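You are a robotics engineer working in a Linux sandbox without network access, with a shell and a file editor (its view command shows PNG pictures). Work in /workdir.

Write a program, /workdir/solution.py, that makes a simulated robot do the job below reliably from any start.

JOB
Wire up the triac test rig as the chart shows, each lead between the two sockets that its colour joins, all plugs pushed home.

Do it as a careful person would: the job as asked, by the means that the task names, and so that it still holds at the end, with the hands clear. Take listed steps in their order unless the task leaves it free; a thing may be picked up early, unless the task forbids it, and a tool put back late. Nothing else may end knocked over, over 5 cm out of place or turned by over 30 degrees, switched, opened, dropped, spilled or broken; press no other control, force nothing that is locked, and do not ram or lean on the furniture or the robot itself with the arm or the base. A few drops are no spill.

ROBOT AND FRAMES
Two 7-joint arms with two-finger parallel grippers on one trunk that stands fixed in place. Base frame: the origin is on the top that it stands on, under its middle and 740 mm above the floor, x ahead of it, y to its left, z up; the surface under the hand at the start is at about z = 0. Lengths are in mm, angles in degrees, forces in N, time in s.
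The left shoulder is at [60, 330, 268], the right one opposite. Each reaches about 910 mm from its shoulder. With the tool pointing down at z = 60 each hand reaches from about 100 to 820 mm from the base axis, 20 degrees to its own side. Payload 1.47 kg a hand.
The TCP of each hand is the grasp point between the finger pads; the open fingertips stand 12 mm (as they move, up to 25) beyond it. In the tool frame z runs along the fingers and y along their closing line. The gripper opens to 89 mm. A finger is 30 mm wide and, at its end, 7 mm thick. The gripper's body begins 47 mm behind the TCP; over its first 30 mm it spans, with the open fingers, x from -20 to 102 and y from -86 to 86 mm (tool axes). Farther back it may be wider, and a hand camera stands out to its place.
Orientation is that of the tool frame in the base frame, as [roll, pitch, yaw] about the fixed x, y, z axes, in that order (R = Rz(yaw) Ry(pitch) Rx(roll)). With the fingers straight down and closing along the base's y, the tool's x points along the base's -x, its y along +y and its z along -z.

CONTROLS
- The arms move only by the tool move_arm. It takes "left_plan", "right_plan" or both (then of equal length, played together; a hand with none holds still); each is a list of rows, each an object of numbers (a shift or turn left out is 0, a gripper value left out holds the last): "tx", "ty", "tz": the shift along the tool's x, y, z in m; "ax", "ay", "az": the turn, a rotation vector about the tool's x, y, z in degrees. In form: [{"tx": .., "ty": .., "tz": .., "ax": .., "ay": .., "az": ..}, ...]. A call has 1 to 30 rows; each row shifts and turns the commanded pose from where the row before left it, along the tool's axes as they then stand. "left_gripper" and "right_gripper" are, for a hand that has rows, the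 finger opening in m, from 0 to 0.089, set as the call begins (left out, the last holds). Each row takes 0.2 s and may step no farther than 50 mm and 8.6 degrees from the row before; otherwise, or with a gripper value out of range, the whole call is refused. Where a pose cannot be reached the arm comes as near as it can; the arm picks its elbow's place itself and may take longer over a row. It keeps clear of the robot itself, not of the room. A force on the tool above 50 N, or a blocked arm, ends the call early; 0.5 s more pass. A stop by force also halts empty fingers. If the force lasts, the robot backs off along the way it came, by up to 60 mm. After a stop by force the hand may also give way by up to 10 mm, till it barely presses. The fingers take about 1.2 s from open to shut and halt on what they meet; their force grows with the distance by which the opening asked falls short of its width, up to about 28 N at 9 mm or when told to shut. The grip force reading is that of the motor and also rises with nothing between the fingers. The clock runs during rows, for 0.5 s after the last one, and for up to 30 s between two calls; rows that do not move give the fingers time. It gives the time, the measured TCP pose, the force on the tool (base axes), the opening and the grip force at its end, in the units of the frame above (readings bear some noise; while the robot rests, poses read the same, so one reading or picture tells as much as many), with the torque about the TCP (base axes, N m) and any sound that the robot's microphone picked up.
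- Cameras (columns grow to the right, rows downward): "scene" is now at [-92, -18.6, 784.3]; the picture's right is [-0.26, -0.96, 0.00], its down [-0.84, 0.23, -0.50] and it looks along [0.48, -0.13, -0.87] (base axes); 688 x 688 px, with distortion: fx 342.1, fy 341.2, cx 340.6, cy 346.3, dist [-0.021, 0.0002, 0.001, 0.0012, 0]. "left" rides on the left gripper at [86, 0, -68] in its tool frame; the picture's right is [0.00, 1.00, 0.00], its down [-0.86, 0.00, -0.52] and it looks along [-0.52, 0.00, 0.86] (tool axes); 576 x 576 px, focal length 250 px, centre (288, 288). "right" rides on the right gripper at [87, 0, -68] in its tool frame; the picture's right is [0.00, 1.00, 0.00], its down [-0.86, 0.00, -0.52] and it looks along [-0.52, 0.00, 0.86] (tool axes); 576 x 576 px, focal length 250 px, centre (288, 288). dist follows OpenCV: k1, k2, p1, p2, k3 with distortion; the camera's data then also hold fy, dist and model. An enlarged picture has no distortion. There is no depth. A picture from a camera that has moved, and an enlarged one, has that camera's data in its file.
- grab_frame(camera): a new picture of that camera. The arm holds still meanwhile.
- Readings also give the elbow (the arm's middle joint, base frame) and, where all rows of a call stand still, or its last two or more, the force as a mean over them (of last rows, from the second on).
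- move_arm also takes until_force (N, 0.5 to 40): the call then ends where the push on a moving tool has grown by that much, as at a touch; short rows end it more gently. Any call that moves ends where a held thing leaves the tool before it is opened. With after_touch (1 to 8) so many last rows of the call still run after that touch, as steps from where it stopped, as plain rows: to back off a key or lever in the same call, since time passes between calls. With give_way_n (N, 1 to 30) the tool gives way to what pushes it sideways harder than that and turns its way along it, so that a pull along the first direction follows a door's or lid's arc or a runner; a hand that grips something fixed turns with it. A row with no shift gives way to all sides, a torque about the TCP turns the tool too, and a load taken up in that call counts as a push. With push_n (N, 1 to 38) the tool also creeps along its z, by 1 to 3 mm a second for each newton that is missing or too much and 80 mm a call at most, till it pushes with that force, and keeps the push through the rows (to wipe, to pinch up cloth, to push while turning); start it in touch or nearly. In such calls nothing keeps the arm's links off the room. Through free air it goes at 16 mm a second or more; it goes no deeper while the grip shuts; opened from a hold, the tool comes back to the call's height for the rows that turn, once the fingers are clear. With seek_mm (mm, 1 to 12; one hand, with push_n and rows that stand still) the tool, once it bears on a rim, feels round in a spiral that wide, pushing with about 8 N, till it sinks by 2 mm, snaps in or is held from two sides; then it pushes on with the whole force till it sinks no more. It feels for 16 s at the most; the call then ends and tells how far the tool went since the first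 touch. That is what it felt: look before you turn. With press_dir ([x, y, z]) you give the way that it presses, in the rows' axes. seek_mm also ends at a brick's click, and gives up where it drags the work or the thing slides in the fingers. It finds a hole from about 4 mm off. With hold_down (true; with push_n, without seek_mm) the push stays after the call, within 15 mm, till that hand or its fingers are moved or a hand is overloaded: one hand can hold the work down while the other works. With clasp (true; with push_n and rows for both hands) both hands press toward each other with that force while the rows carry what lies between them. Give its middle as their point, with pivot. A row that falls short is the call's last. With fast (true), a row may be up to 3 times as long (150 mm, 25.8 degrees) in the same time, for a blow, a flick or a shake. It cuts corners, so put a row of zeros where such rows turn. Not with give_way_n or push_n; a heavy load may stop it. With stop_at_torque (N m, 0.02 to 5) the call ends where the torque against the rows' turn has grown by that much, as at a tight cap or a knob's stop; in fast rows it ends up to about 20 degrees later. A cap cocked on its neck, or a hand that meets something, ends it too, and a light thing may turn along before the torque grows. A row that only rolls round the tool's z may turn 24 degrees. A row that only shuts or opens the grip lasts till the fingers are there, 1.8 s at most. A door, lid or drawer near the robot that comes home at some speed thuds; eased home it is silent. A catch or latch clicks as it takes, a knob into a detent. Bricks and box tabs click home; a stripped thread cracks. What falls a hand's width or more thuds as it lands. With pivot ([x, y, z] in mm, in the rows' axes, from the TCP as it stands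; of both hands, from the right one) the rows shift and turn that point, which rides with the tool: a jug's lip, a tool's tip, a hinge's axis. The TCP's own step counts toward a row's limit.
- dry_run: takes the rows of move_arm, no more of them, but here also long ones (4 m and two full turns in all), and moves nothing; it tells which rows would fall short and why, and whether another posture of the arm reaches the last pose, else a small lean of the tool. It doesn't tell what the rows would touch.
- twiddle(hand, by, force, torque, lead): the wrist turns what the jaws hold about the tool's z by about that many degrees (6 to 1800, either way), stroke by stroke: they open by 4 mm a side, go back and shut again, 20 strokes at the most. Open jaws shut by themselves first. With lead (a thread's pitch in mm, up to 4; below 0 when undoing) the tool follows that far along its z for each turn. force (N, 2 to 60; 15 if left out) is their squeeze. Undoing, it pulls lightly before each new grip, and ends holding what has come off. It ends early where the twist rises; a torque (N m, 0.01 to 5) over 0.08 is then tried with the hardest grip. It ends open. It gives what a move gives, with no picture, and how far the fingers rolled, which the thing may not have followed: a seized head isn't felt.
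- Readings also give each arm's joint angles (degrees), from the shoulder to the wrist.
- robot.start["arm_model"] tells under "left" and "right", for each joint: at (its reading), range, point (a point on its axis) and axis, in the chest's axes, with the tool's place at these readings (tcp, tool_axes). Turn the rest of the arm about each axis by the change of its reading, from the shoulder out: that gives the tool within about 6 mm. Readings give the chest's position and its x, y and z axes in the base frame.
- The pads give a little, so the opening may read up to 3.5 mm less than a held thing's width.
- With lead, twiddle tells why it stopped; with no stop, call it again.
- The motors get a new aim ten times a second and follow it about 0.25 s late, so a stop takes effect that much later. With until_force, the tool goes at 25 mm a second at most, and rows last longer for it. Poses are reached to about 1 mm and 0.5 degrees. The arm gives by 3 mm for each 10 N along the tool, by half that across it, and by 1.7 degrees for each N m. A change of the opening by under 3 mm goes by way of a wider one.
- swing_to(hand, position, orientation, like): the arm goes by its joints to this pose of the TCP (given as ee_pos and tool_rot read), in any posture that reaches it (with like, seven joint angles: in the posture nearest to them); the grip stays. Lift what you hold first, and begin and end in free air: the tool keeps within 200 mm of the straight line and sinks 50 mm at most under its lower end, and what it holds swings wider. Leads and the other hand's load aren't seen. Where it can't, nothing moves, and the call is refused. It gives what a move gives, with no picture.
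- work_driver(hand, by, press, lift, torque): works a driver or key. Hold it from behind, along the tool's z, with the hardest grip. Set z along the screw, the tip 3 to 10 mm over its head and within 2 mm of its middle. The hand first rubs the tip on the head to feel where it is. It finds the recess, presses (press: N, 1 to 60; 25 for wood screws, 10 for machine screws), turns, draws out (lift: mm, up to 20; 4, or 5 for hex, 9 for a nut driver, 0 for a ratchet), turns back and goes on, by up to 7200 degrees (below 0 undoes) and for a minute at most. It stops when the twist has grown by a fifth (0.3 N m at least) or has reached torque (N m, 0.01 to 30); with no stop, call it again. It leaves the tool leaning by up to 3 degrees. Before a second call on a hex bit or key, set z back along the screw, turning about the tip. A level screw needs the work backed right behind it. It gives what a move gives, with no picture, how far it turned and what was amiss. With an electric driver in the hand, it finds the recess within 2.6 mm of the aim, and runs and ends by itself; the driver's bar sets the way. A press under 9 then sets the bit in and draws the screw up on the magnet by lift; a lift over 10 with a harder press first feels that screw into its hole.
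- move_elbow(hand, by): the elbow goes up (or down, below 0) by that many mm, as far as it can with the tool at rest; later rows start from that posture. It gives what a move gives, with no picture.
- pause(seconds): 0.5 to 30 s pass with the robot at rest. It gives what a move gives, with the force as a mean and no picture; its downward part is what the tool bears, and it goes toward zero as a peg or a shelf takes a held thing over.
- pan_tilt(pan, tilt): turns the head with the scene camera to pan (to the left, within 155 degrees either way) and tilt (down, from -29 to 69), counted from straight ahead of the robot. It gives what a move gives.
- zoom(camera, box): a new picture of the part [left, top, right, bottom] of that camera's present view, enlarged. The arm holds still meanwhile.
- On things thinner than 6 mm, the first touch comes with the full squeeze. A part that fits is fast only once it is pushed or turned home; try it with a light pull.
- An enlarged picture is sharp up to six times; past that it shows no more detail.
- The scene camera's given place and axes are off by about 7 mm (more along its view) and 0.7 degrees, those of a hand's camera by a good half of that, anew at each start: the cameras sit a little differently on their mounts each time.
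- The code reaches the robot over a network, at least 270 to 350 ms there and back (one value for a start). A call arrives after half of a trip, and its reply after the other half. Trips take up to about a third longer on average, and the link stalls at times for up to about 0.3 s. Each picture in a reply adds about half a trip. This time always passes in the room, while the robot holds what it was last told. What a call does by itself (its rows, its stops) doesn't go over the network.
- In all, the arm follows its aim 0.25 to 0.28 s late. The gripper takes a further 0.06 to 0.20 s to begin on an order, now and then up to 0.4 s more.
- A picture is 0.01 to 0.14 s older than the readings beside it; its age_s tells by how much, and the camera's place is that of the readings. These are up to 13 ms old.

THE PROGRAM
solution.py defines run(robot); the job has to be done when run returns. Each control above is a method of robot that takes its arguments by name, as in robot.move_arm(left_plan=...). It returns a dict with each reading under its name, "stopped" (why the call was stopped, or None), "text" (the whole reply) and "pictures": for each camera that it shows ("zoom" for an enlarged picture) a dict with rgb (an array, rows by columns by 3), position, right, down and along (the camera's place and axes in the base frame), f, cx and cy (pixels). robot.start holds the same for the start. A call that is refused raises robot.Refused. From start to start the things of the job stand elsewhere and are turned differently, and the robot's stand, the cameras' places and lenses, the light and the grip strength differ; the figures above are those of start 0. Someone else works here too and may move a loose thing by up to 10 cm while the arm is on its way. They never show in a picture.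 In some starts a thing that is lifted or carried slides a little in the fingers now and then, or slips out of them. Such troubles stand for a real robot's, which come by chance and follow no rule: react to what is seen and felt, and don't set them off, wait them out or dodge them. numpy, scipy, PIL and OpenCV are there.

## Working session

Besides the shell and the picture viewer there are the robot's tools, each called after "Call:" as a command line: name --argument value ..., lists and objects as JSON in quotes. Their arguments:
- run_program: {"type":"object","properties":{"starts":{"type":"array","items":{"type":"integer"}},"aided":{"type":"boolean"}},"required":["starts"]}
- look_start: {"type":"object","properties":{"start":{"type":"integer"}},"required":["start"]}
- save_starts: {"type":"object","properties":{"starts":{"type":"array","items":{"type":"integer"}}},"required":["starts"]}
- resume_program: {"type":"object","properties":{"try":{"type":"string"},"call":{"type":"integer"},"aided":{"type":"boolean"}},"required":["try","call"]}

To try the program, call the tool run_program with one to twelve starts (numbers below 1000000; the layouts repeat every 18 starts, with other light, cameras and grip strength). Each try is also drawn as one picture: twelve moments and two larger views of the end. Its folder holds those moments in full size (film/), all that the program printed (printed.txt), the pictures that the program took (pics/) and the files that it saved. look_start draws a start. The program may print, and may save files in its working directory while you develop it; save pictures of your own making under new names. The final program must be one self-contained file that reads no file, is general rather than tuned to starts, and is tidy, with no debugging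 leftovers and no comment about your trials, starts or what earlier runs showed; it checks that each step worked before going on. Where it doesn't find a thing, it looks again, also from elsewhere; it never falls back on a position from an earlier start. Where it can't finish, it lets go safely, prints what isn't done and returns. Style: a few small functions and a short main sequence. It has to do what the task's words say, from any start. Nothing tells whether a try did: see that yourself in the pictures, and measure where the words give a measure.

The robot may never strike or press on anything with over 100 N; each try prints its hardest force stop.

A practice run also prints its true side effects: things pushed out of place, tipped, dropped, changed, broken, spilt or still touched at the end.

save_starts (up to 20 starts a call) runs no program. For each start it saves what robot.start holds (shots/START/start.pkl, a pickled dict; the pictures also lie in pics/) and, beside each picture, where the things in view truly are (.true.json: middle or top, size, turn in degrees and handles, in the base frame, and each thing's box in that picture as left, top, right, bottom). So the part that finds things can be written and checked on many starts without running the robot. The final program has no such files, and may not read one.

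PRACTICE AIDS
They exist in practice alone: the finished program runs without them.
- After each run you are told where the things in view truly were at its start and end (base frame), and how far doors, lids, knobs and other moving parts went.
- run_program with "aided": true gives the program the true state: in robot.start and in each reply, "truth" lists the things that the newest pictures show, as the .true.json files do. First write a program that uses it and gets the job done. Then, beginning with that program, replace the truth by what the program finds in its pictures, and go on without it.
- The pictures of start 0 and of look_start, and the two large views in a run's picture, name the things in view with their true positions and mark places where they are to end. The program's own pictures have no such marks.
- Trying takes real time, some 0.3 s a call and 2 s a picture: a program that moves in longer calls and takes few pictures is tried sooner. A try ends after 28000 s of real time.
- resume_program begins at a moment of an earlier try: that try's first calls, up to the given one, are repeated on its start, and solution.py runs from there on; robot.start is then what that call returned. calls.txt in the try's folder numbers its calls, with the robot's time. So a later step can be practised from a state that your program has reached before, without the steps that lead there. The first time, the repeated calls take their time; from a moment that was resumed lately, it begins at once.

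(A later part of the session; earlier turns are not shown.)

```bash
cd /workdir; cat dev/x1.py; cat dev/log.py
```

```text
def holding(lean, flip=0, skew=0, lift=4.0):
    axes = turn(Z, skew) @ turn(Y, -lean) @ turn(Z, 180 + flip) @ DOWN
    cos, sin = np.cos(np.radians(lean)), np.sin(np.radians(lean))
    tips = np.array([np.sign(lean) * (15 * cos - 14 + 0.08 * abs(lean)), 0, lift - 6 + 15 * abs(sin)])
    return Hold(Pose(tips - 25.5 * axes[:, 2], axes), OPEN + abs(skew) * 0.4)
def inhand(cell, colour, tag, hold):
    L = cell.left; P = compose(L.pose, Pose(-hold.pose.at @ hold.pose.axes, hold.pose.axes.T))
    L.snap(P.at, 45); t = _truth(colour, P.at)
    log('  INHAND', tag, None if t is None else ((np.array(t['centre']) - P.at) @ P.axes - [4, 0, 0], 'tilt', t['tilt'], 'want %.0f' % np.degrees(np.arccos(-P.axes[2, 0]))), 'open', L.read('opening'), L.read('gripper_force'), 'F', L.read('wrist_force'))
def run(robot):
  try:
    cell = Cell(robot); L = cell.left
    k = int(abs(robot.start['right_ee_pos'][0] * 10 + robot.start['left_ee_pos'][1] * 10)) ; rng = np.random.default_rng(k)
    cell.wall = find_wall(View(robot.start["pictures"]["right"])) + 10
    cell.call("move_arm", left_plan=[{}], right_plan=[{}], left_gripper=OPEN / 1000, right_gripper=OPEN / 1000)
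    L.rest(); cell.right.rest(); find_rig_and_chart(cell); adjust_camera(cell, L)
    glance(cell, np.array([270., 120, 0]))
    colour = 'blue'
    plugs = find(cell, colour)
    lean = [25, 35, 10][k % 3]; light = [10.5, 9.5, 11.2][k // 3 % 3]
    log('VARIANT', lean, light)
    seat = compose(cell.rig, plug_pose([-78, 62, 6, 265, 0]))
    H = holding(51, lift=1)
    socket = cell.socket(1); d = turn(Z, 95) @ X
    trailing = plug_pose([*(socket + 255 * d)[:2], 6, 95, 0])
    def deliveries(cell, colour, start):
        for turned in ((180, 40), (230, 30), (270, 20)):
            yield Delivery(laying(*turned, trailing) + [shifted(seat, 50 * Z)], seat, None, trailing)
    plan = plan_with(cell, L, plugs, lambda lift: [holding(lean), holding(25), holding(0)], deliveries)
    take(cell, plan); hold = L.load[1]
    lean = round(np.degrees(np.arcsin(hold.pose.axes[0, 2])))
    goal = carry(cell, L, plan.delivery)
    for rep in range(2):
        L.move(shifted(goal, 8 * Z)); inhand(cell, colour, 'before', hold)
        L.move(shifted(goal, -2 * Z), until_force=2.5, step=5); log('touch', L.pose.at - goal.at)
        L.grip(light); log('light', L.read('opening'), L.read('gripper_force'))
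        L.move(*[compose(seat, holding(l).pose) for l in np.linspace(lean, 51, 4)[1:]]); inhand(cell, colour, 'pivoted', holding(51))
        L.move(compose(seat, H.pose), step=3); inhand(cell, colour, 'pressed', H)
        L.grip(0); L.move(compose(shifted(seat, 50 * Z), H.pose)); inhand(cell, colour, 'lifted', H)
        break
    def state(tag, home):
        log('   ', tag, L.pose.at - home.at, 'turned %.1f' % np.degrees(length(twist(L.pose.axes.T @ home.axes))), 'F', L.read('wrist_force'), 'SNAP' * ('snap' in cell.reply['text']))
        return 'snap' in cell.reply['text']
    for trial in range(9):
        number = [1, 0, 2][trial % 3]
        home = compose(plug_pose([*(cell.socket(number) + SHOULDER_X * Z), 180, 90]), H.pose)
        off = turn(Z, rng.uniform(0, 360)) @ X * [0, 1.5, 3][trial // 3]
        method = (trial + trial // 3 + k) % 3
        log('TRIAL', number, 'off', off, 'method', method)
        aim = shifted(home, off)
        L.move(shifted(aim, 44 * Z), shifted(aim, 22 * Z))
        if trial in (0, 8): inhand(cell, colour, 'over', H)
        L.move(shifted(aim, -3 * Z), step=3, until_force=3); done = state('down', home)
        down = (-Z @ L.pose.axes).tolist()
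        if L.pose.at[2] - home.at[2] > 12:
            L.play([{}, {}], push_n=9, seek_mm=6, press_dir=down); done = state('seek', home)
        for again in range(2):
            if done: break
            if method == 0: L.play([{}] * 5, push_n=24, press_dir=down)
            if method == 1: L.play([{}] * 8, push_n=22, press_dir=down, give_way_n=2)
            if method == 2: L.move(shifted(L.pose, (home.at[2] - 6 - L.pose.at[2]) * Z), step=3, give_way_n=2, until_force=22)
            done = state('push', home)
        if trial == 8: break
        L.move(shifted(L.pose, 24 * Z), step=4, until_force=25); state('out ' + str('pop' in cell.reply['text']), home)
        L.move(shifted(L.pose, 15 * Z))
    cell.plugged[number] = L.pose; let_go(L)
    cell.wiring[colour] = [number, 5]; cell.hints[colour] = [(trailing.at, 0)]
    log('socket', cell.socket(number), 'trail', trailing.at); find(cell, colour)
    L.reach(looking(cell.rig.at, 300)); v = L.snap(cell.rig.at, 150)
    m = round_marks(v, sheet(cell.rig.at, X, Y, (110, 150), .5), 17.5); S = cell.on_rig(SOCKETS)
    log('rig moved', np.median([x - S[np.linalg.norm(S - x, axis=1).argmin()] for x in m], 0))
  except Exception:
    log(traceback.format_exc()); _print(traceback.format_exc()[-300:])


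# ======== dev logging
import pickle, time, traceback, sys, io
np.set_printoptions(precision=1, suppress=True, linewidth=170)
_LOG = []; _N = [0]; _CELL = [None]
def log(*a):
    c = _CELL[0]
    line = '[%d %.0f] ' % (_N[0], c.reply['time_s'] if c else 0) + ' '.join(str(x) for x in a)
    with open('log.txt', 'a') as f: f.write(line + '\n')
_init = Cell.__init__
def _i(self, robot): _init(self, robot); _CELL[0] = self
Cell.__init__ = _i
_call = Cell.call
CAP = 420
class Cap(Exception): pass
def _c(self, name, **kw):
    if self.reply['time_s'] > CAP: raise Cap('time cap')
    try: r = _call(self, name, **kw)
    except Setback as e:
        log('REFUSED', name, str(e)[:200]); raise
    finally: _N[0] += 1
    extra = [l for l in r['text'].split('\n') if 'heard' in l or 'first touch' in l or 'short' in l]
    if r['stopped'] or extra: log('   ', name, {k: v for k, v in kw.items() if 'plan' not in k and k not in ('press_dir','like','orientation')}, str(r['stopped'])[11:80], [e[:230].replace('the left tool went since the first ','') for e in extra])
    return r
Cell.call = _c
def _state(name):
    c = _CELL[0]
    d = {k: v for k, v in vars(c).items() if k not in ('robot', 'reply', 'left', 'right', 'head', 'chance')}
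    d = {k: (tuple(v) if isinstance(v, (Pose, Box)) else v) for k, v in d.items()}
    d['plugged'] = {k: tuple(v) for k, v in c.plugged.items()}
    d['covered'] = np.packbits(c.covered); d['traces'] = {k: np.packbits(v) for k, v in c.traces.items()}
    d['arms'] = {a.side: (a.camera_fix, a.white) for a in (c.left, c.right)}
    d['reply'] = {k: v for k, v in c.reply.items() if k not in ('pictures', 'arm_model')}
    pickle.dump(d, open('state_%04d_%s.pkl' % (_N[0], name), 'wb'))
_snap = Arm.snap
def _s(self, spot, half):
    v = _snap(self, spot, half); v.tag = '%04d' % _N[0]
    cv2.imwrite('v%s.png' % v.tag, v.picture['rgb'][..., ::-1])
    pickle.dump(({k: x for k, x in v.picture.items() if k != 'rgb'}, self.camera_fix, self.white, spot, _CELL[0].reply.get('truth')), open('v%s.pkl' % v.tag, 'wb'))
    return v
Arm.snap = _s
def _truth(colour, at):
    best = None
    for t in _CELL[0].reply.get('truth') or []:
        if t['name'] == colour + ' plug' and length(np.array(t['centre']) - at) < 15: best = t
    return best
def _wrap(name, before=None, after=None):
    f = globals()[name]
    def g(*a, **k):
        if before: before(*a, **k)
        t = time.process_time(); r = f(*a, **k)
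        if after: after(r, time.process_time() - t, *a, **k)
        return r
    globals()[name] = g
def _ps(p): return None if p is None else '%s h%.0f' % (p.at.round(), np.degrees(np.arctan2(*(p.axes[:, 0] if abs(p.axes[2, 0]) < .7 else p.axes[:, 2])[1::-1])) % 360)
def _settled(r, dt, cell, colour, views, p):
    if r is None: return log('  settle none', colour, np.array(p), [v.tag for v in views])
    t = _truth(colour, r.pose.at)
    log('  plug', colour, r.numbers, 'crowd %.2f' % r.crowding, [v.tag for v in views], '' if t is None else 'err %s dh %.1f tilt %s' % ((r.pose.at + 4 * r.pose.axes[:, 0] - t['centre']) @ r.pose.axes, (r.numbers[3] - t['yaw'] - 270 + 180) % 360 - 180, t['tilt']))
_wrap('settle', after=_settled)
_wrap('survey', after=lambda r, dt, c: log('survey rig', c.rig.at, 'wall', c.wall, 'chart', c.chart.at, c.wiring, c.left.camera_fix, c.right.camera_fix, {k: [h[0][:2].round().tolist() for h in v] for k, v in c.hints.items()}))
_wrap('advance', before=lambda c, colour: (log('ADVANCE', colour, sorted(c.plugged)), _state('advance_' + colour)))
_wrap('glance', before=lambda c, spot: log('  glance', spot))
_wrap('make_plan', before=lambda c, plugs: (_state('plan'), pickle.dump([(p.colour, p.numbers, p.crowding) for p in plugs], open('plugs_%04d.pkl' % _N[0], 'wb'))),
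      after=lambda p, dt, c, plugs: log('  PLAN %.1fs' % dt, p.arm.side, _ps(p.plug.pose), 'toolz', p.hold.pose.axes[:, 2].round(2).tolist(), 'q', p.posture.round(), 'socket', p.delivery.socket, 'goal', _ps(p.delivery.goal), 'trail', _ps(p.delivery.trailing)))
_wrap('hoist', before=lambda c, arm, plug: log('  gripped', arm.read('opening'), arm.read('gripper_force'), 'F', arm.read('wrist_force')))
_wrap('push_home', after=lambda r, dt, c, arm, home, seek: log('  PUSH', r, arm.pose.at - home.at, 'F', arm.read('wrist_force'), 'open', arm.read('opening')))
_wrap('make_safe', before=lambda c, arm: log('  make_safe', arm.side, arm.pose.at, arm.read('opening'), traceback.format_exc().strip().split('\n')[-1]))
_print = print
def print(*a): log('PRINT', *a); (_print(*a) if a[0].startswith(('Not', 'All', 'Giv')) else None)
_run = run
def run(robot):
    try: _run(robot)
    except Exception:
        log(traceback.format_exc()[-1500:]); _print(traceback.format_exc()[-100:])
```

```bash
cd /workdir; for s in 1 3 7 8; do echo == $s; grep -E "VARIANT|INHAND|TRIAL|  down|  seek|  push|  out|rig moved|Error" runs/015_start$s/log.txt | grep -v move_arm | sed -E 's/^\[[0-9]+ [0-9]+\] +//; s/turned /t/; s/array//; s/ +/ /g' | cut -c1-120 | tr '\n' ';' | sed 's/TRIAL/\nT/g; s/INHAND/\nIH/g'; echo; done
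```

```text
== 1
VARIANT 35 10.5;
IH before (([0. , 0.4, 0.6]), 'tilt', 90, 'want 90') open 12.2 27.8 F [ 0.5 0.3 -0.8];
IH pivoted (([0.6, 0.3, 4.8]), 'tilt', 106, 'want 90') open 12.2 4.4 F [-0.4 1.4 2.6];
IH pressed (([ 0. , -0.2, 0.4]), 'tilt', 95, 'want 90') open 12.2 4.9 F [-0.9 1.3 5. ];
IH lifted (([ 0.9, 0.2, -0.4]), 'tilt', 94, 'want 90') open 12.2 27.7 F [0.4 0.2 0.7];
T 1 off [ 0. -0. 0.] method 1;
IH over (([0.3, 0.4, 0.7]), 'tilt', 5, 'want 0') open 12.2 27.9 F [ 0.2 -0.2 0.1];down [-1.2 -0.1 16.3] t0.2 F [ 0.3 -0.3 0. ] ;seek [1.8 0. 5.7] t2.2 F [-0.2 0.7 0.8] ;push [ 0.1 -1.1 -1.5] t4.0 F [-2.9 1.5 18.4] SNAP;out True [-1.5 2. 11.2] t2.5 F [-2.1 -0.9 -0.5] ;
T 0 off [0. 0. 0.] method 2;down [ 0.4 0.5 14.6] t0.1 F [-0.4 -0.2 0.7] ;seek [-2.7 2.5 -0.5] t4.3 F [-1.4 0.9 10.2] SNAP;out True [-2.4 5.4 19.3] t4.2 F [ 0.2 0.7 -0.5] ;
T 2 off [-0. 0. 0.] method 0;down [ 0.3 -0.5 14.9] t0.3 F [-0.9 -0.5 0.4] ;seek [-3.1 0.4 3.6] t1.6 F [0.3 0. 2. ] ;push [-1.9 -0.3 -2.4] t2.7 F [-3.2 5.7 20.7] SNAP;out False [-1.5 0.4 8.2] t1.8 F [ 1.1 1. -3.5] ;
T 1 off [-1.2 -0.9 0. ] method 2;down [-1.3 -1.3 14.6] t0.1 F [-0.2 -0.1 1.7] ;seek [-1.1 1. 3.9] t0.6 F [-0.2 -0.2 0.1] ;push [-1.6 1. -0.5] t1.2 F [ 2.4 -1.6 2.4] SNAP;out True [-3.2 2.9 19.8] t0.6 F [-0.8 0.1 0.5] ;
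T 0 off [-1.3 -0.8 0. ] method 0;down [-1.3 -0.3 14.2] t0.2 F [ 0.2 -0.7 0.2] ;seek [-3.3 -0.1 2.6] t2.6 F [-0.5 0.6 -0.7] ;push [-3.2 -0.8 -2.9] t3.8 F [-7.4 8.2 23.7] SNAP;out True [-2. -0.1 10.5] t2.3 F [ 0.5 0.3 -0.3] ;
T 2 off [-0.8 -1.2 0. ] method 1;down [-0.6 -1.4 14.5] t0.1 F [0. 0.7 1.1] ;seek [-0. 0.4 3.1] t1.6 F [ 0.2 -0.1 0.2] ;push [-1.6 -0. -3.1] t3.6 F [-2. 2. 20.3] SNAP;out False [-1.9 1.8 7.6] t2.4 F [ 1.7 -4.6 -3.1] ;
T 1 off [3. 0. 0.] method 0;down [ 2.4 -0.6 14.2] t0.4 F [-0.7 -0.1 0. ] ;seek [1.4 2.6 4.6] t2.0 F [-0.8 -0.4 0.8] ;push [ 0.6 1.3 -2.4] t2.5 F [-7.5 7. 19. ] SNAP;out True [ 2.2 2.6 13.4] t1.9 F [-1. -0.2 1.4] ;
T 0 off [ 2.2 -2. 0. ] method 1;down [ 3. -2.8 14. ] t0.2 F [-0.7 0.3 1.2] ;seek [0.9 1.1 3.7] t2.3 F [-0.6 -0.4 -0.4] ;push [-0.8 0.8 -3.4] t4.1 F [-2.9 -0.4 16.2] SNAP;out True [-1.8 4.2 12. ] t3.3 F [ 0.6 -0.6 1.5] ;
T 2 off [-2. -2.2 0. ] method 2;
IH over (([-2.2, 0.3, 0.8]), 'tilt', 5, 'want 0') open 12.1 28.0 F [-0.5 0. 0.4];down [-3.1 -3.8 13.7] t0.2 F [0.8 0.3 1.1] ;seek [1.9 2.5 4.3] t1.6 F [ 0. -0.8 0. ] ;push [1.1 2.1 1.9] t2.3 F [ 0.6 -2.8 7. ] ;push [0.3 2.4 0.4] t3.4 F [ 2.1 -4. 8.9] ;rig moved [-1.2 0.9 0. ];
== 3
VARIANT 35 11.2;
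IH before (([ 0.9, -0.8, -0.1]), 'tilt', 90, 'want 90') open 12.0 27.7 F [-1.4 -0.4 0.4];
IH pivoted (([-5. , -0.1, 4.3]), 'tilt', 96, 'want 90') open 12.0 2.5 F [-0.4 0.5 -0.6];
IH pressed (([-5.2, 0.1, 0.6]), 'tilt', 93, 'want 90') open 12.0 2.1 F [ 0.9 -0.6 1.9];
IH lifted (([-4.8, -0.3, 0.7]), 'tilt', 93, 'want 90') open 12.0 26.6 F [0.9 0.3 0. ];
T 1 off [0. 0. 0.] method 1;
IH over (([-5.2, 0.1, 1.5]), 'tilt', 4, 'want 0') open 12.0 25.6 F [ 0.3 -0.2 -0.9];down [-0.4 -1.7 10.9] t0.1 F [-0.4 -0.3 1.1] ;push [-1.2 -2.4 9.2] t2.8 F [-2. 1. 19.4] ;push [-1.1 -2.2 8.9] t3.1 F [-1.3 0.4 22.6] ;out False [-1.1 2.6 21.8] t2.0 F [ 0.4 -0.2 0.2] ;
T 0 off [-0. 0. 0.] method 2;down [ 0.1 -0.1 10.7] t0.3 F [ 0.4 -0.2 0.1] ;push [ 1.9 -1. -1.2] t1.3 F [ 1.2 -0.8 3.3] ;push [ 1.4 -0.9 -3.7] t1.6 F [ 2.6 -3.2 0.5] ;out False [-0.7 0.7 17.3] t1.0 F [-1. -0.5 -0.2] ;
T 2 off [-0. 0. 0.] method 0;down [ 1.1 -0.5 7.5] t0.5 F [ 1.8 -0.7 -0.8] ;push [ 1. -1.1 -5.2] t0.9 F [-1.2 6.7 20.9] SNAP;out True [0.5 0.4 9.5] t0.4 F [ 1.8 -1.3 0.8] ;
T 1 off [1.5 0.2 0. ] method 2;down [ 1.6 -0.8 7.1] t0.4 F [ 0.5 -0.5 -1. ] ;push [ 0.9 -0.6 -1. ] t0.9 F [ 3.4 -2.9 1.8] ;push [ 0.7 -0.5 -1.5] t1.3 F [ 5. -4.8 5.4] ;out False [-1.7 4. 18.7] t0.4 F [ 0.7 -0.1 -0.7] ;
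T 0 off [ 1.2 -0.9 0. ] method 0;down [ 2.8 -1.1 10.2] t0.3 F [-0.7 0.4 0.9] ;push [ 2.2 -2.9 8.7] t1.2 F [-5.4 5.1 24.4] ;push [ 1.9 -2.9 8.4] t1.2 F [-5.7 5.9 24.6] ;out False [ 3.7 -0.6 24.5] t0.3 F [-0.2 0.9 -0.8] ;
T 2 off [-0.6 -1.4 0. ] method 1;down [ 0.1 -1.9 9.6] t0.2 F [0.2 0.2 1.1] ;push [ 0.3 -1.7 -5.5] t1.1 F [-0.4 4.3 21.1] SNAP;out True [-0.8 0.7 9.4] t0.7 F [ 1.6 -1.5 0.5] ;
T 1 off [-2.9 0.9 0. ] method 0;down [-3.8 0.5 10.7] t0.3 F [ 0.5 -0.1 1. ] ;push [-4.5 -1.5 9.6] t1.4 F [-3. 6.7 23.4] ;push [-4.4 -1.6 9.5] t1.4 F [-4.8 7.6 24.4] ;out False [-2.8 0.5 22.9] t0.1 F [ 0.6 0.4 -0.8] ;
T 0 off [0.6 2.9 0. ] method 1;down [ 1.8 3.4 10.3] t0.3 F [ 0.2 -0.3 2.3] ;push [-0. 3. 9.] t2.7 F [ 1.2 -1.8 15.5] ;push [-0.3 2.7 8.7] t3.3 F [-1.1 -0.6 20.6] ;out False [-1.3 7.7 24.6] t2.2 F [-0.8 -0.2 0.3] ;
T 2 off [-2.9 -0.8 0. ] method 2;
IH over (([-5.5, 0.1, 0.3]), 'tilt', 0, 'want 0') open 11.8 25.8 F [-0.2 0.1 -0.5];down [-3.3 -2. 10.1] t0.3 F [0.8 0.2 2.4] ;push [-4.8 -2.1 9.6] t1.6 F [-0.8 1. 2.4] ;push [-5.8 -2.6 9.1] t2.9 F [-1.1 1.3 4.1] ;rig moved [-0.2 0. 0. ];
== 7
VARIANT 35 9.5;
IH before (([ 0. , 0.3, -0.1]), 'tilt', 90, 'want 90') open 12.1 22.3 F [0.1 0. 0.3];
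IH pivoted (([ 2.4, -0.2, 4.8]), 'tilt', 106, 'want 90') open 12.1 5.7 F [ 0.1 0.1 -0.6];
IH pressed (([ 1.4, -0.4, 0.1]), 'tilt', 96, 'want 91') open 12.1 5.7 F [0. 0.6 6. ];
IH lifted (([ 1.6, -0.3, -0.3]), 'tilt', 95, 'want 90') open 12.1 22.0 F [-0.7 0.4 0.5];
T 1 off [ 0. -0. 0.] method 1;
IH over (([ 1.7, -0.2, -0.2]), 'tilt', 6, 'want 0') open 12.1 21.6 F [-0.9 -1. -0.2];down [-0.1 -0. 17.2] t0.1 F [0. 1.1 0.7] ;seek [2.9 0.7 7. ] t1.6 F [-0.9 0.1 0.3] ;push [ 2.4 -1. 3.5] t3.9 F [-2.6 2.1 20.3] ;push [ 0.9 -0.4 -0.8] t3.8 F [-1.7 0.1 15.7] SNAP;out True [-1.1 2.7 11.4] t2.1 F [-2.9 -1.8 -1.1] ;
T 0 off [ 0. -0. 0.] method 2;down [-0. -0.7 15.8] t0.3 F [-0.1 0. 1.8] ;seek [-0.2 0.3 4.5] t1.8 F [ 0.7 -0.4 1.4] ;push [-0.2 -0.2 0.1] t2.3 F [ 1.6 -1.7 2.7] SNAP;out True [-1.7 1.4 21.5] t1.7 F [ 0.4 0.2 -0.1] ;
T 2 off [-0. 0. 0.] method 0;down [-0.2 -0.7 15. ] t0.4 F [-0.6 0.4 0. ] ;seek [-1.4 -0.1 4.5] t1.1 F [-0.9 -0.4 -0.1] ;push [-1. -1.4 -1.2] t2.6 F [-4.7 7.7 22.4] SNAP;out False [-0.8 0. 8.5] t1.0 F [-2.1 1.1 -2.3] ;
T 1 off [-1.5 -0.3 0. ] method 2;down [-1.2 -0.6 15.3] t0.2 F [2.3 0.7 0.1] ;seek [-1.1 -0.8 4. ] t1.8 F [0.8 0.5 0.9] ;push [-1.3 -0.9 0.7] t2.4 F [ 2.7 -2.3 3. ] ;push [-1.7 -0.7 -1.2] t2.8 F [ 2.8 -1.7 7.2] SNAP;out True [-5.1 2.5 17.2] t2.1 F [-0.2 0.4 0.2] ;
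T 0 off [-0.2 -1.5 0. ] method 0;down [-0.2 -1.6 16.2] t0.2 F [ 1.1 -0.5 0. ] ;seek [-6.2 -0.9 3.5] t4.1 F [ 0. -0.6 0.1] ;push [-4. -1.5 -3.6] t4.9 F [-2.6 5.8 20. ] SNAP;out True [-5.4 -0.6 10.2] t4.3 F [1.6 0.7 0.2] ;
T 2 off [-1. 1.1 0. ] method 1;down [-0.4 0.9 13.1] t0.2 F [-0.7 -0.1 0.1] ;seek [-4.4 1.5 1.9] t1.4 F [0.6 0.3 1.2] ;push [-3.7 0.8 -4.4] t3.6 F [-0.5 2.1 18.7] SNAP;out False [-4.7 3.6 -2.4] t1.7 F [ 7.2 -11.3 -16.4] ;
T 1 off [-0.1 -3. 0. ] method 0;down [ 0.4 -3.1 13.5] t0.3 F [0.1 0.1 0.2] ;seek [0.3 2.7 2.3] t2.6 F [0.4 0.7 1.3] ;push [1.1 1.4 0.9] t3.7 F [-7.6 7.2 23.3] ;push [1.1 1.4 0.7] t3.7 F [-7.8 6.8 23.1] ;out False [ 2. 2.3 12.9] t2.5 F [0.9 0.1 0.6] ;
T 0 off [-2.8 -1.1 0. ] method 1;down [-2.2 -1.9 12. ] t0.3 F [-0.4 0.1 0.3] ;seek [ 3.2 -0. 8.6] t0.6 F [-1.7 4. 7.2] ;push [6.6 0.1 5.7] t1.6 F [ 0.9 2.4 21.4] ;push [7.4 0.3 4.6] t1.9 F [ 1.7 1.4 20.9] ;out False [ 2.4 3.3 15.3] t0.6 F [ 0.2 0.7 -0.3] ;
T 2 off [-3. -0.2 0. ] method 2;
IH over (([-6.6, 0.2, 5.2]), 'tilt', 33, 'want 0') open 12.1 22.1 F [ 0.9 -0.1 -1.2];down [-2.5 -0.1 5.2] t0.2 F [-0.8 -0.2 0.8] ;push [-2.6 0.6 4.6] t0.5 F [ 2.5 -3.1 6.1] ;push [-2.7 1.7 3.1] t1.1 F [ 4.8 -5. 11.6] ;rig moved [-1.4 2. 0. ];
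== 8
VARIANT 35 9.5;
IH before (([-0.1, -0. , 0.4]), 'tilt', 90, 'want 90') open 11.9 25.9 F [-0.2 0.2 -0.2];
IH pivoted (([ 0.2, -0.3, 2.9]), 'tilt', 105, 'want 91') open 11.9 9.2 F [-0.7 -1.1 2.9];
IH pressed (([ 0.4, 0.2, -0.3]), 'tilt', 98, 'want 90') open 11.9 8.9 F [-2.5 -0.2 7.9];
IH lifted (([0.6, 0.5, 0.5]), 'tilt', 97, 'want 90') open 11.9 25.6 F [ 0.4 -0.6 0.4];
T 1 off [0. 0. 0.] method 1;
IH over (([ 0. , 0. , -0.3]), 'tilt', 8, 'want 0') open 11.9 26.1 F [ 0.3 -0.2 -0.4];down [ 0.1 -0.9 15.9] t0.3 F [ 0.1 0.6 -0.2] ;seek [ 4.9 -3.4 8.7] t1.1 F [1.8 2.6 7.5] ;push [ 8.3 -2.9 4.7] t1.6 F [ 3.5 0.1 17.5] ;push [13.9 -3.2 -5.3] t1.5 F [ 5.9 -0.2 15.7] ;out False [ 8.1 -0.4 8.3] t1.4 F [0.2 0.3 0.4] ;
T 0 off [0. 0. 0.] method 2;down [ 0. -0.5 -3.7] t0.4 F [-0.1 -0.6 -0.5] ;push [ 0.3 -0.7 -5.3] t0.3 F [-0.8 -0.6 1.7] ;push [ 0.3 -0.6 -5.3] t0.4 F [-0.3 -0.4 4.2] ;out False [-0.2 -1. 17. ] t0.4 F [ 0.1 -0.5 0.8] ;
T 2 off [-0. 0. 0.] method 0;down [ 0.2 1.3 -2.7] t0.2 F [0. 0.1 1.5] ;push [ 0.5 0.4 -5.3] t0.4 F [-4.2 8.1 24.8] ;push [ 0.6 0.3 -5.3] t0.4 F [-5.4 7.7 23.2] ;out False [-0.3 1.2 6.3] t0.3 F [ 0.2 -0.4 -0.4] ;
T 1 off [-1.3 -0.8 0. ] method 2;down [-1.9 -0.6 -2.4] t0.1 F [0.3 0.5 1.1] ;push [-1.9 -0.2 -5.1] t0.1 F [ 0. -0.5 2. ] ;push [-1.9 -0.3 -5.1] t0.1 F [-0.3 2.1 6.1] ;out False [-1.3 -0. 17.2] t0.1 F [-0.8 -0.7 -0.8] ;
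T 0 off [1. 1.1 0. ] method 0;down [ 1.2 0.6 -3.3] t0.1 F [ 0.2 0.1 -0.1] ;push [ 1.5 -0.3 -5.3] t0.4 F [-6.8 8.9 24.4] ;push [ 1.6 -0.4 -5.3] t0.4 F [-6.8 8.4 25.1] ;out False [2.1 0.4 8. ] t0.1 F [0.1 0. 0. ] ;
T 2 off [ 0.7 -1.3 0. ] method 1;down [ 0.8 -1. -1.5] t0.4 F [-0.4 1.5 0.1] ;push [ 0.2 -1.5 -5.4] t0.9 F [ 0.1 2.4 21.1] ;push [ 0.2 -1.5 -5.4] t1.0 F [-0.4 0. 22.6] ;out False [-1. 2.9 4.9] t0.3 F [-0.1 -0.5 0.1] ;
T 1 off [ 3. -0.3 0. ] method 0;down [ 3.2 -1.5 -3.8] t0.3 F [ 0.3 -1. -0.1] ;push [ 3.2 -2.2 -5.5] t0.4 F [-6.9 9.1 25.1] ;push [ 3.2 -2.2 -5.5] t0.4 F [-6.6 8.6 25.8] ;out False [ 2.2 -1.6 7.6] t0.3 F [-0.8 -0.5 -0.6] ;
T 0 off [-2.9 0.9 0. ] method 1;down [-1.9 1.3 -3.4] t0.2 F [-0.1 0.6 -1.3] ;push [-2. 0.8 -5.5] t0.8 F [-1.3 1.4 22.9] ;push [-2. 0.8 -5.5] t0.8 F [-0.7 1.2 21.3] ;out False [-4.4 4.6 6.9] t0.5 F [ 0.3 -0.1 0.2] ;
T 2 off [-2.6 1.5 0. ] method 2;
IH over (([-8.7, -0.4, 8.1]), 'tilt', 61, 'want 0') open 11.9 26.2 F [-0.7 0. 0.6];down [-2.6 1.3 -3.1] t0.4 F [-0.4 0.3 -0.5] ;push [-2.3 1.5 -5.3] t0.4 F [-0.2 0.5 1.2] ;push [-2.3 1.5 -5.3] t0.4 F [0.5 1.2 2.2] ;rig moved [-0.1 -0.1 0. ];
```

```bash
cd /workdir; for s in 13 14 17; do echo == $s; grep -E "VARIANT|INHAND|TRIAL|  down|  seek|  push|  out|rig moved|Error" runs/015_start$s/log.txt | grep -v move_arm | sed -E 's/^\[[0-9]+ [0-9]+\] +//; s/turned /t/; s/array//; s/ +/ /g' | cut -c1-120 | tr '\n' ';' | sed 's/TRIAL/\nT/g; s/INHAND/\nIH/g'; echo; done
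```

```text
== 13
VARIANT 10 9.5;
IH before (([ 0.5, -0.3, 2.2]), 'tilt', 92, 'want 90') open 12.0 28.0 F [ 0.8 -0.9 -0.9];
IH pivoted (([-4.8, -0.6, 13.4]), 'tilt', 132, 'want 90') open 12.0 7.3 F [-1.3 -0.4 0.8];
IH pressed (([-3.6, 0.2, 10.1]), 'tilt', 123, 'want 90') open 12.2 7.6 F [-1. -0.7 2. ];
IH lifted (([-3.9, 0.2, 10.3]), 'tilt', 123, 'want 90') open 12.2 28.4 F [ 0.3 0.2 -0.1];
T 1 off [0. 0. 0.] method 2;
IH over (([-4.1, 0.4, 11. ]), 'tilt', 33, 'want 0') open 12.2 28.6 F [0.2 0.1 0.6];down [ 0.2 -0.8 8. ] t0.3 F [-0.7 -0.5 1. ] ;push [ 0.5 -1.5 7.1] t0.4 F [-0.6 0.4 1.9] ;push [ 1.4 -1.2 6.3] t0.8 F [-1.2 1.4 3.7] ;out False [ 1.6 -1.7 29.6] t0.8 F [0.1 0.2 0.4] ;
T 0 off [-0. 0. 0.] method 0;down [ 0.4 -0.3 6.1] t0.2 F [-0.3 -0.1 1.2] ;push [ 4. -0.9 1.8] t0.3 F [ 0.9 4.9 19.5] ;push [ 6.4 -0.8 -2.3] t0.6 F [ 5.3 2.5 18.5] ;out False [ 1. 0.4 11.7] t0.3 F [ 0.2 0. -0.2] ;
T 2 off [ 0. -0. 0.] method 1;down [ 0.9 -0.3 -2.1] t0.4 F [-0.6 -0.5 1. ] ;push [ 2.2 -0.6 -5.3] t0.4 F [ 0.6 -0.1 20.1] ;push [ 2.2 -0.6 -5.3] t0.4 F [ 0.4 1.3 21.7] ;out False [0.4 3.7 6.7] t0.6 F [-0.6 -0.6 -0.3] ;
T 1 off [1.2 0.9 0. ] method 0;down [ 0.4 1.6 -3.3] t0.3 F [-0.7 -0.4 -0.4] ;push [ 0.6 1.3 -5.4] t0.5 F [-6. 10. 22.7] ;push [ 0.7 1.1 -5.4] t0.6 F [-4.4 8.3 22.2] ;out False [-0.1 2.1 9.6] t0.3 F [-0.6 -0.2 -0.1] ;
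T 0 off [ 1.1 -1. 0. ] method 1;down [ 2.1 -0.9 -4.1] t0.1 F [-1.1 0.8 -0.4] ;push [ 1.9 -1.5 -5.4] t0.5 F [-0.4 2.4 21.5] ;push [ 1.9 -1.5 -5.4] t0.5 F [-1.2 2. 20.9] ;out False [-0.4 2.9 7.5] t0.2 F [ 0.5 0.3 -0.7] ;
T 2 off [-1. 1.1 0. ] method 2;down [-1.4 1.4 -3.3] t0.3 F [ 0.1 0.4 -0.5] ;push [-1.5 0.6 -5.3] t0.3 F [-1.2 0.1 2.8] ;push [-1.5 0.6 -5.3] t0.3 F [-0.8 0.2 2.2] ;out False [-1.1 2. 18.1] t0.3 F [-0.1 -0.2 0.6] ;
T 1 off [ 2.2 -2. 0. ] method 1;down [ 2.3 -3.1 -4. ] t0.3 F [0.5 0.3 0.8] ;push [ 2.5 -3.2 -5.5] t0.4 F [-0.6 2.3 23.2] ;push [ 2.5 -3.1 -5.5] t0.4 F [-1.3 0.7 23.7] ;out False [1. 0.5 5.9] t0.4 F [ 0.2 1. -0.1] ;
T 0 off [-3. -0.3 0. ] method 2;down [-3.3 0.2 -3.9] t0.4 F [ 0.2 -0.5 0.1] ;push [-3. 0.1 -5.2] t0.4 F [ 0.3 -0.3 -0.2] ;push [-3. 0.1 -5.3] t0.4 F [-0.7 0.4 3.9] ;out False [-2.9 -0.2 17.4] t0.4 F [-0.8 0.3 -0.3] ;
T 2 off [-1.3 2.7 0. ] method 0;
IH over (([-10.7, -0.1, 13.4]), 'tilt', 56, 'want 0') open 12.2 27.3 F [ 0.6 -0.5 -0.3];down [-3.1 2.9 -1.9] t0.3 F [ 0.8 -0.7 -0.3] ;push [-2.9 2. -5.5] t0.5 F [-6.8 11.4 25.6] ;push [-2.9 2. -5.5] t0.4 F [-6.6 9.8 22.8] ;rig moved [-0.2 -0.2 0. ];
== 14
VARIANT 25 10.5;
IH before (([0.9, 0.5, 2.6]), 'tilt', 91, 'want 90') open 12.1 20.9 F [ 0. -0.1 -0.5];
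IH pivoted (([-1. , -0.3, 8.5]), 'tilt', 116, 'want 90') open 12.1 3.2 F [ 0.1 -0.2 0.9];
IH pressed (([-0.7, -0.2, 4.4]), 'tilt', 110, 'want 90') open 12.1 3.5 F [ 0.1 -0.2 3.3];
IH lifted (([-0.6, 0.4, 4.7]), 'tilt', 109, 'want 90') open 12.1 20.6 F [0.3 0.1 0.2];
T 1 off [0. 0. 0.] method 0;
IH over (([-0.8, 0.1, 4.4]), 'tilt', 19, 'want 0') open 12.1 20.9 F [ 0.7 -0.1 -0.4];down [-0.9 -1.7 13.8] t0.2 F [-0.7 0.1 1.5] ;seek [ 3.6 -5.8 5.7] t0.5 F [0. 2.4 5.3] ;push [ 8.5 -6.6 -4.1] t0.9 F [ 5.8 2.6 12.6] ;push [ 8.6 -6.7 -5.3] t1.2 F [ 3.2 4.8 24.6] ;out False [ 2.2 -6.6 3.2] t0.6 F [-1.2 -0.1 -0.4] ;
T 0 off [ 0. -0. 0.] method 1;down [-0.2 -0.7 -2. ] t0.2 F [-0.6 -0.6 -0.9] ;push [-0.2 -1.2 -5.4] t0.7 F [-0.7 2.5 23.3] ;push [-0.2 -1.2 -5.4] t0.9 F [-0.2 0.6 22.8] ;out False [-2.7 2.1 6.2] t0.6 F [-0.2 1.1 -0.2] ;
T 2 off [-0. -0. 0.] method 2;down [-0.2 0.4 -4.1] t0.4 F [0.2 0.7 0.4] ;push [-0.1 0.2 -5.2] t0.4 F [ 0.2 0.5 -0.7] ;push [-0.1 0.1 -5.3] t0.4 F [-0.2 1.1 3.1] ;out False [-0.2 -0.5 18.2] t0.4 F [-0.3 -0.3 -0.2] ;
T 1 off [1.4 0.5 0. ] method 1;down [ 1.2 0.6 -1.9] t0.2 F [ 0. 0.7 -0.8] ;push [ 1.1 0. -5.4] t0.7 F [ 0. 2.5 21.5] ;push [ 1.1 0. -5.4] t0.8 F [-1.1 1.5 22.5] ;out False [-0.3 4.4 4.6] t0.5 F [-0.4 0.2 -0.8] ;
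T 0 off [0.5 1.4 0. ] method 2;down [ 1.2 2.6 -3. ] t0.4 F [-0.1 -0.2 -0.8] ;push [ 0.9 2.4 -5.4] t0.4 F [-0.7 1. 1. ] ;push [ 0.9 2.4 -5.4] t0.4 F [0.1 1.1 3.7] ;out False [ 0.6 2.2 17.8] t0.4 F [ 0.5 0.1 -1.2] ;
T 2 off [-1.4 -0.5 0. ] method 0;down [-0.8 -0.2 -2.5] t0.2 F [-0.3 0.5 -0.4] ;push [-0.3 -1.6 -5.3] t0.6 F [-6.3 8.3 25.1] ;push [-0.3 -1.6 -5.3] t0.6 F [-6.5 8.3 24.5] ;out False [-0.3 -0.2 6. ] t0.2 F [-0.1 0.2 -0.1] ;
T 1 off [3. 0.1 0. ] method 2;down [ 3.7 0.4 -3.7] t0.2 F [-0.3 -0.4 -0.5] ;push [ 3.7 0.1 -5.2] t0.2 F [-0.2 0.8 2.3] ;push [ 3.7 0.1 -5.2] t0.2 F [-0.7 0.8 4.2] ;out False [ 3.9 0.1 18. ] t0.2 F [-0.9 -0.7 0.3] ;
T 0 off [3. 0.2 0. ] method 0;down [ 2.1 -0.7 -3.2] t0.3 F [-0.3 0. 0.6] ;push [ 2.6 -1.5 -5.4] t0.5 F [-6.3 7.8 24.9] ;push [ 2.6 -1.5 -5.4] t0.5 F [-6.9 7. 25.3] ;out False [ 2.6 -0.2 6.9] t0.2 F [ 0.2 -0.1 0.7] ;
T 2 off [-2.2 -2. 0. ] method 1;
IH over (([-8.8, 0.2, 9.5]), 'tilt', 61, 'want 0') open 12.1 20.6 F [-0.2 0.2 0. ];down [-2.1 -2. -5.1] t0.4 F [ 0.2 0.2 -0.1] ;push [-2. -2.8 -5.4] t0.8 F [-0.2 2.1 21.1] ;push [-2. -2.8 -5.4] t0.9 F [-0.8 1.1 23.7] ;rig moved [-0.2 -0.2 0. ];
== 17
VARIANT 35 9.5;
IH before (([-0.1, -0.2, 0.1]), 'tilt', 90, 'want 90') open 11.9 28.0 F [0. 0.1 0.4];
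IH pivoted (([-1.1, -0. , 4.8]), 'tilt', 106, 'want 90') open 11.9 7.1 F [-0.4 -0.5 0.3];
IH pressed (([-0.4, -0.4, 1.9]), 'tilt', 105, 'want 90') open 11.9 7.0 F [-0.4 0.9 5.1];
IH lifted (([-1.1, -0.4, 1.6]), 'tilt', 105, 'want 90') open 11.9 27.8 F [ 0.6 -0.2 -0.2];
T 1 off [-0. 0. 0.] method 1;
IH over (([-1.3, -0.3, 1.5]), 'tilt', 16, 'want 0') open 11.9 27.7 F [ 0. -0.2 0.1];down [-0.8 -1. 14.4] t0.3 F [-0.1 0.3 1.2] ;seek [ 4.2 -2.4 10.1] t1.1 F [-0.7 5.2 9.6] ;push [ 5. -1.9 9. ] t1.3 F [ 1.3 1.8 21.3] ;push [ 6.1 -1.8 8.3] t1.3 F [ 2.6 1.9 22.8] ;out False [ 1.6 2.1 19.9] t0.7 F [-0.4 0.3 -0.6] ;
T 0 off [ 0. -0. 0.] method 2;down [ 0.5 -0.7 8.8] t0.2 F [-1.4 0.3 1. ] ;push [ 0.2 -1.2 7.9] t0.6 F [-1.1 -1.2 2.2] ;push [ 0.7 -1. 7.5] t1.1 F [-1.1 0.3 2.3] ;out False [ 1. -1. 30.8] t1.2 F [-0.4 -0.4 -0.1] ;
T 2 off [-0. -0. 0.] method 0;down [0.7 0.4 7.7] t0.3 F [ 0.1 -0.2 0.8] ;push [ 2.9 -0.5 5.5] t0.4 F [-2.9 8. 23.1] ;push [ 5. -0.6 3.2] t0.6 F [ 0.5 7. 22.2] ;out False [ 2. -0.2 15.9] t0.1 F [ 0.1 0.1 -0.4] ;
T 1 off [1.4 0.6 0. ] method 2;down [2.8 1.5 3.5] t0.2 F [0.2 0.4 1.5] ;push [2.1 2.6 2.8] t0.2 F [ 1.9 -2.1 6.2] ;push [1.4 4.1 2.3] t0.3 F [ 2.4 -4.9 9.1] ;out False [-1.2 8.6 19.2] t0.9 F [-0.5 0. 0.2] ;
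T 0 off [-1.5 0.3 0. ] method 0;down [-1. 2.3 2.6] t0.0 F [ 0.6 -0.3 -0.1] ;push [ 2.1 2. -1.7] t0.5 F [-0.4 6.3 18.7] ;push [ 4.1 1.6 -5.3] t0.9 F [ 1. 6.3 22.4] ;out False [0.1 2.2 7.3] t0.1 F [ 0.2 -0.4 0.5] ;
T 2 off [-0.6 1.4 0. ] method 1;down [ 2.4 2.3 -3.2] t0.3 F [0.4 0.2 0. ] ;push [ 2.5 2.6 -5.4] t0.5 F [-0.2 2.9 23.5] ;push [ 2.5 2.6 -5.4] t0.5 F [-0.5 2.4 23.7] ;out False [1. 7.5 6.2] t0.4 F [ 0.8 0.4 -0.2] ;
T 1 off [-2.4 -1.8 0. ] method 0;down [-1. -1.3 -1.8] t0.2 F [-0.4 -0.3 0.1] ;push [-1.2 -1.5 -5.5] t0.5 F [-6.4 9.1 25.9] ;push [-1.2 -1.6 -5.5] t0.5 F [-6.1 9.1 25.4] ;out False [-0. -0.8 9.4] t0.1 F [ 0.3 -1. -0.5] ;
T 0 off [ 0.3 -3. 0. ] method 1;down [ 1.5 -3.3 -3.2] t0.1 F [ 0.7 -0.3 -0.2] ;push [ 1.2 -3.5 -5.3] t0.8 F [-1.6 2. 21.9] ;push [ 1.3 -3.5 -5.3] t0.6 F [-0.4 0.7 21.1] ;out False [-0.3 0.4 7.5] t0.3 F [-0.3 -0.8 0.2] ;
T 2 off [-2.7 1.2 0. ] method 2;
IH over (([-8.6, -0.3, 9.7]), 'tilt', 62, 'want 0') open 11.9 27.9 F [-0.7 -1. 0.2];down [-2.1 0.7 -1.7] t0.3 F [-0.6 0.8 -0.3] ;push [-3.1 0.9 -5.3] t0.2 F [0. 0.8 1.6] ;push [-3.1 0.9 -5.3] t0.2 F [0.1 0.4 3.3] ;rig moved [-0.1 -0.2 0. ];
```

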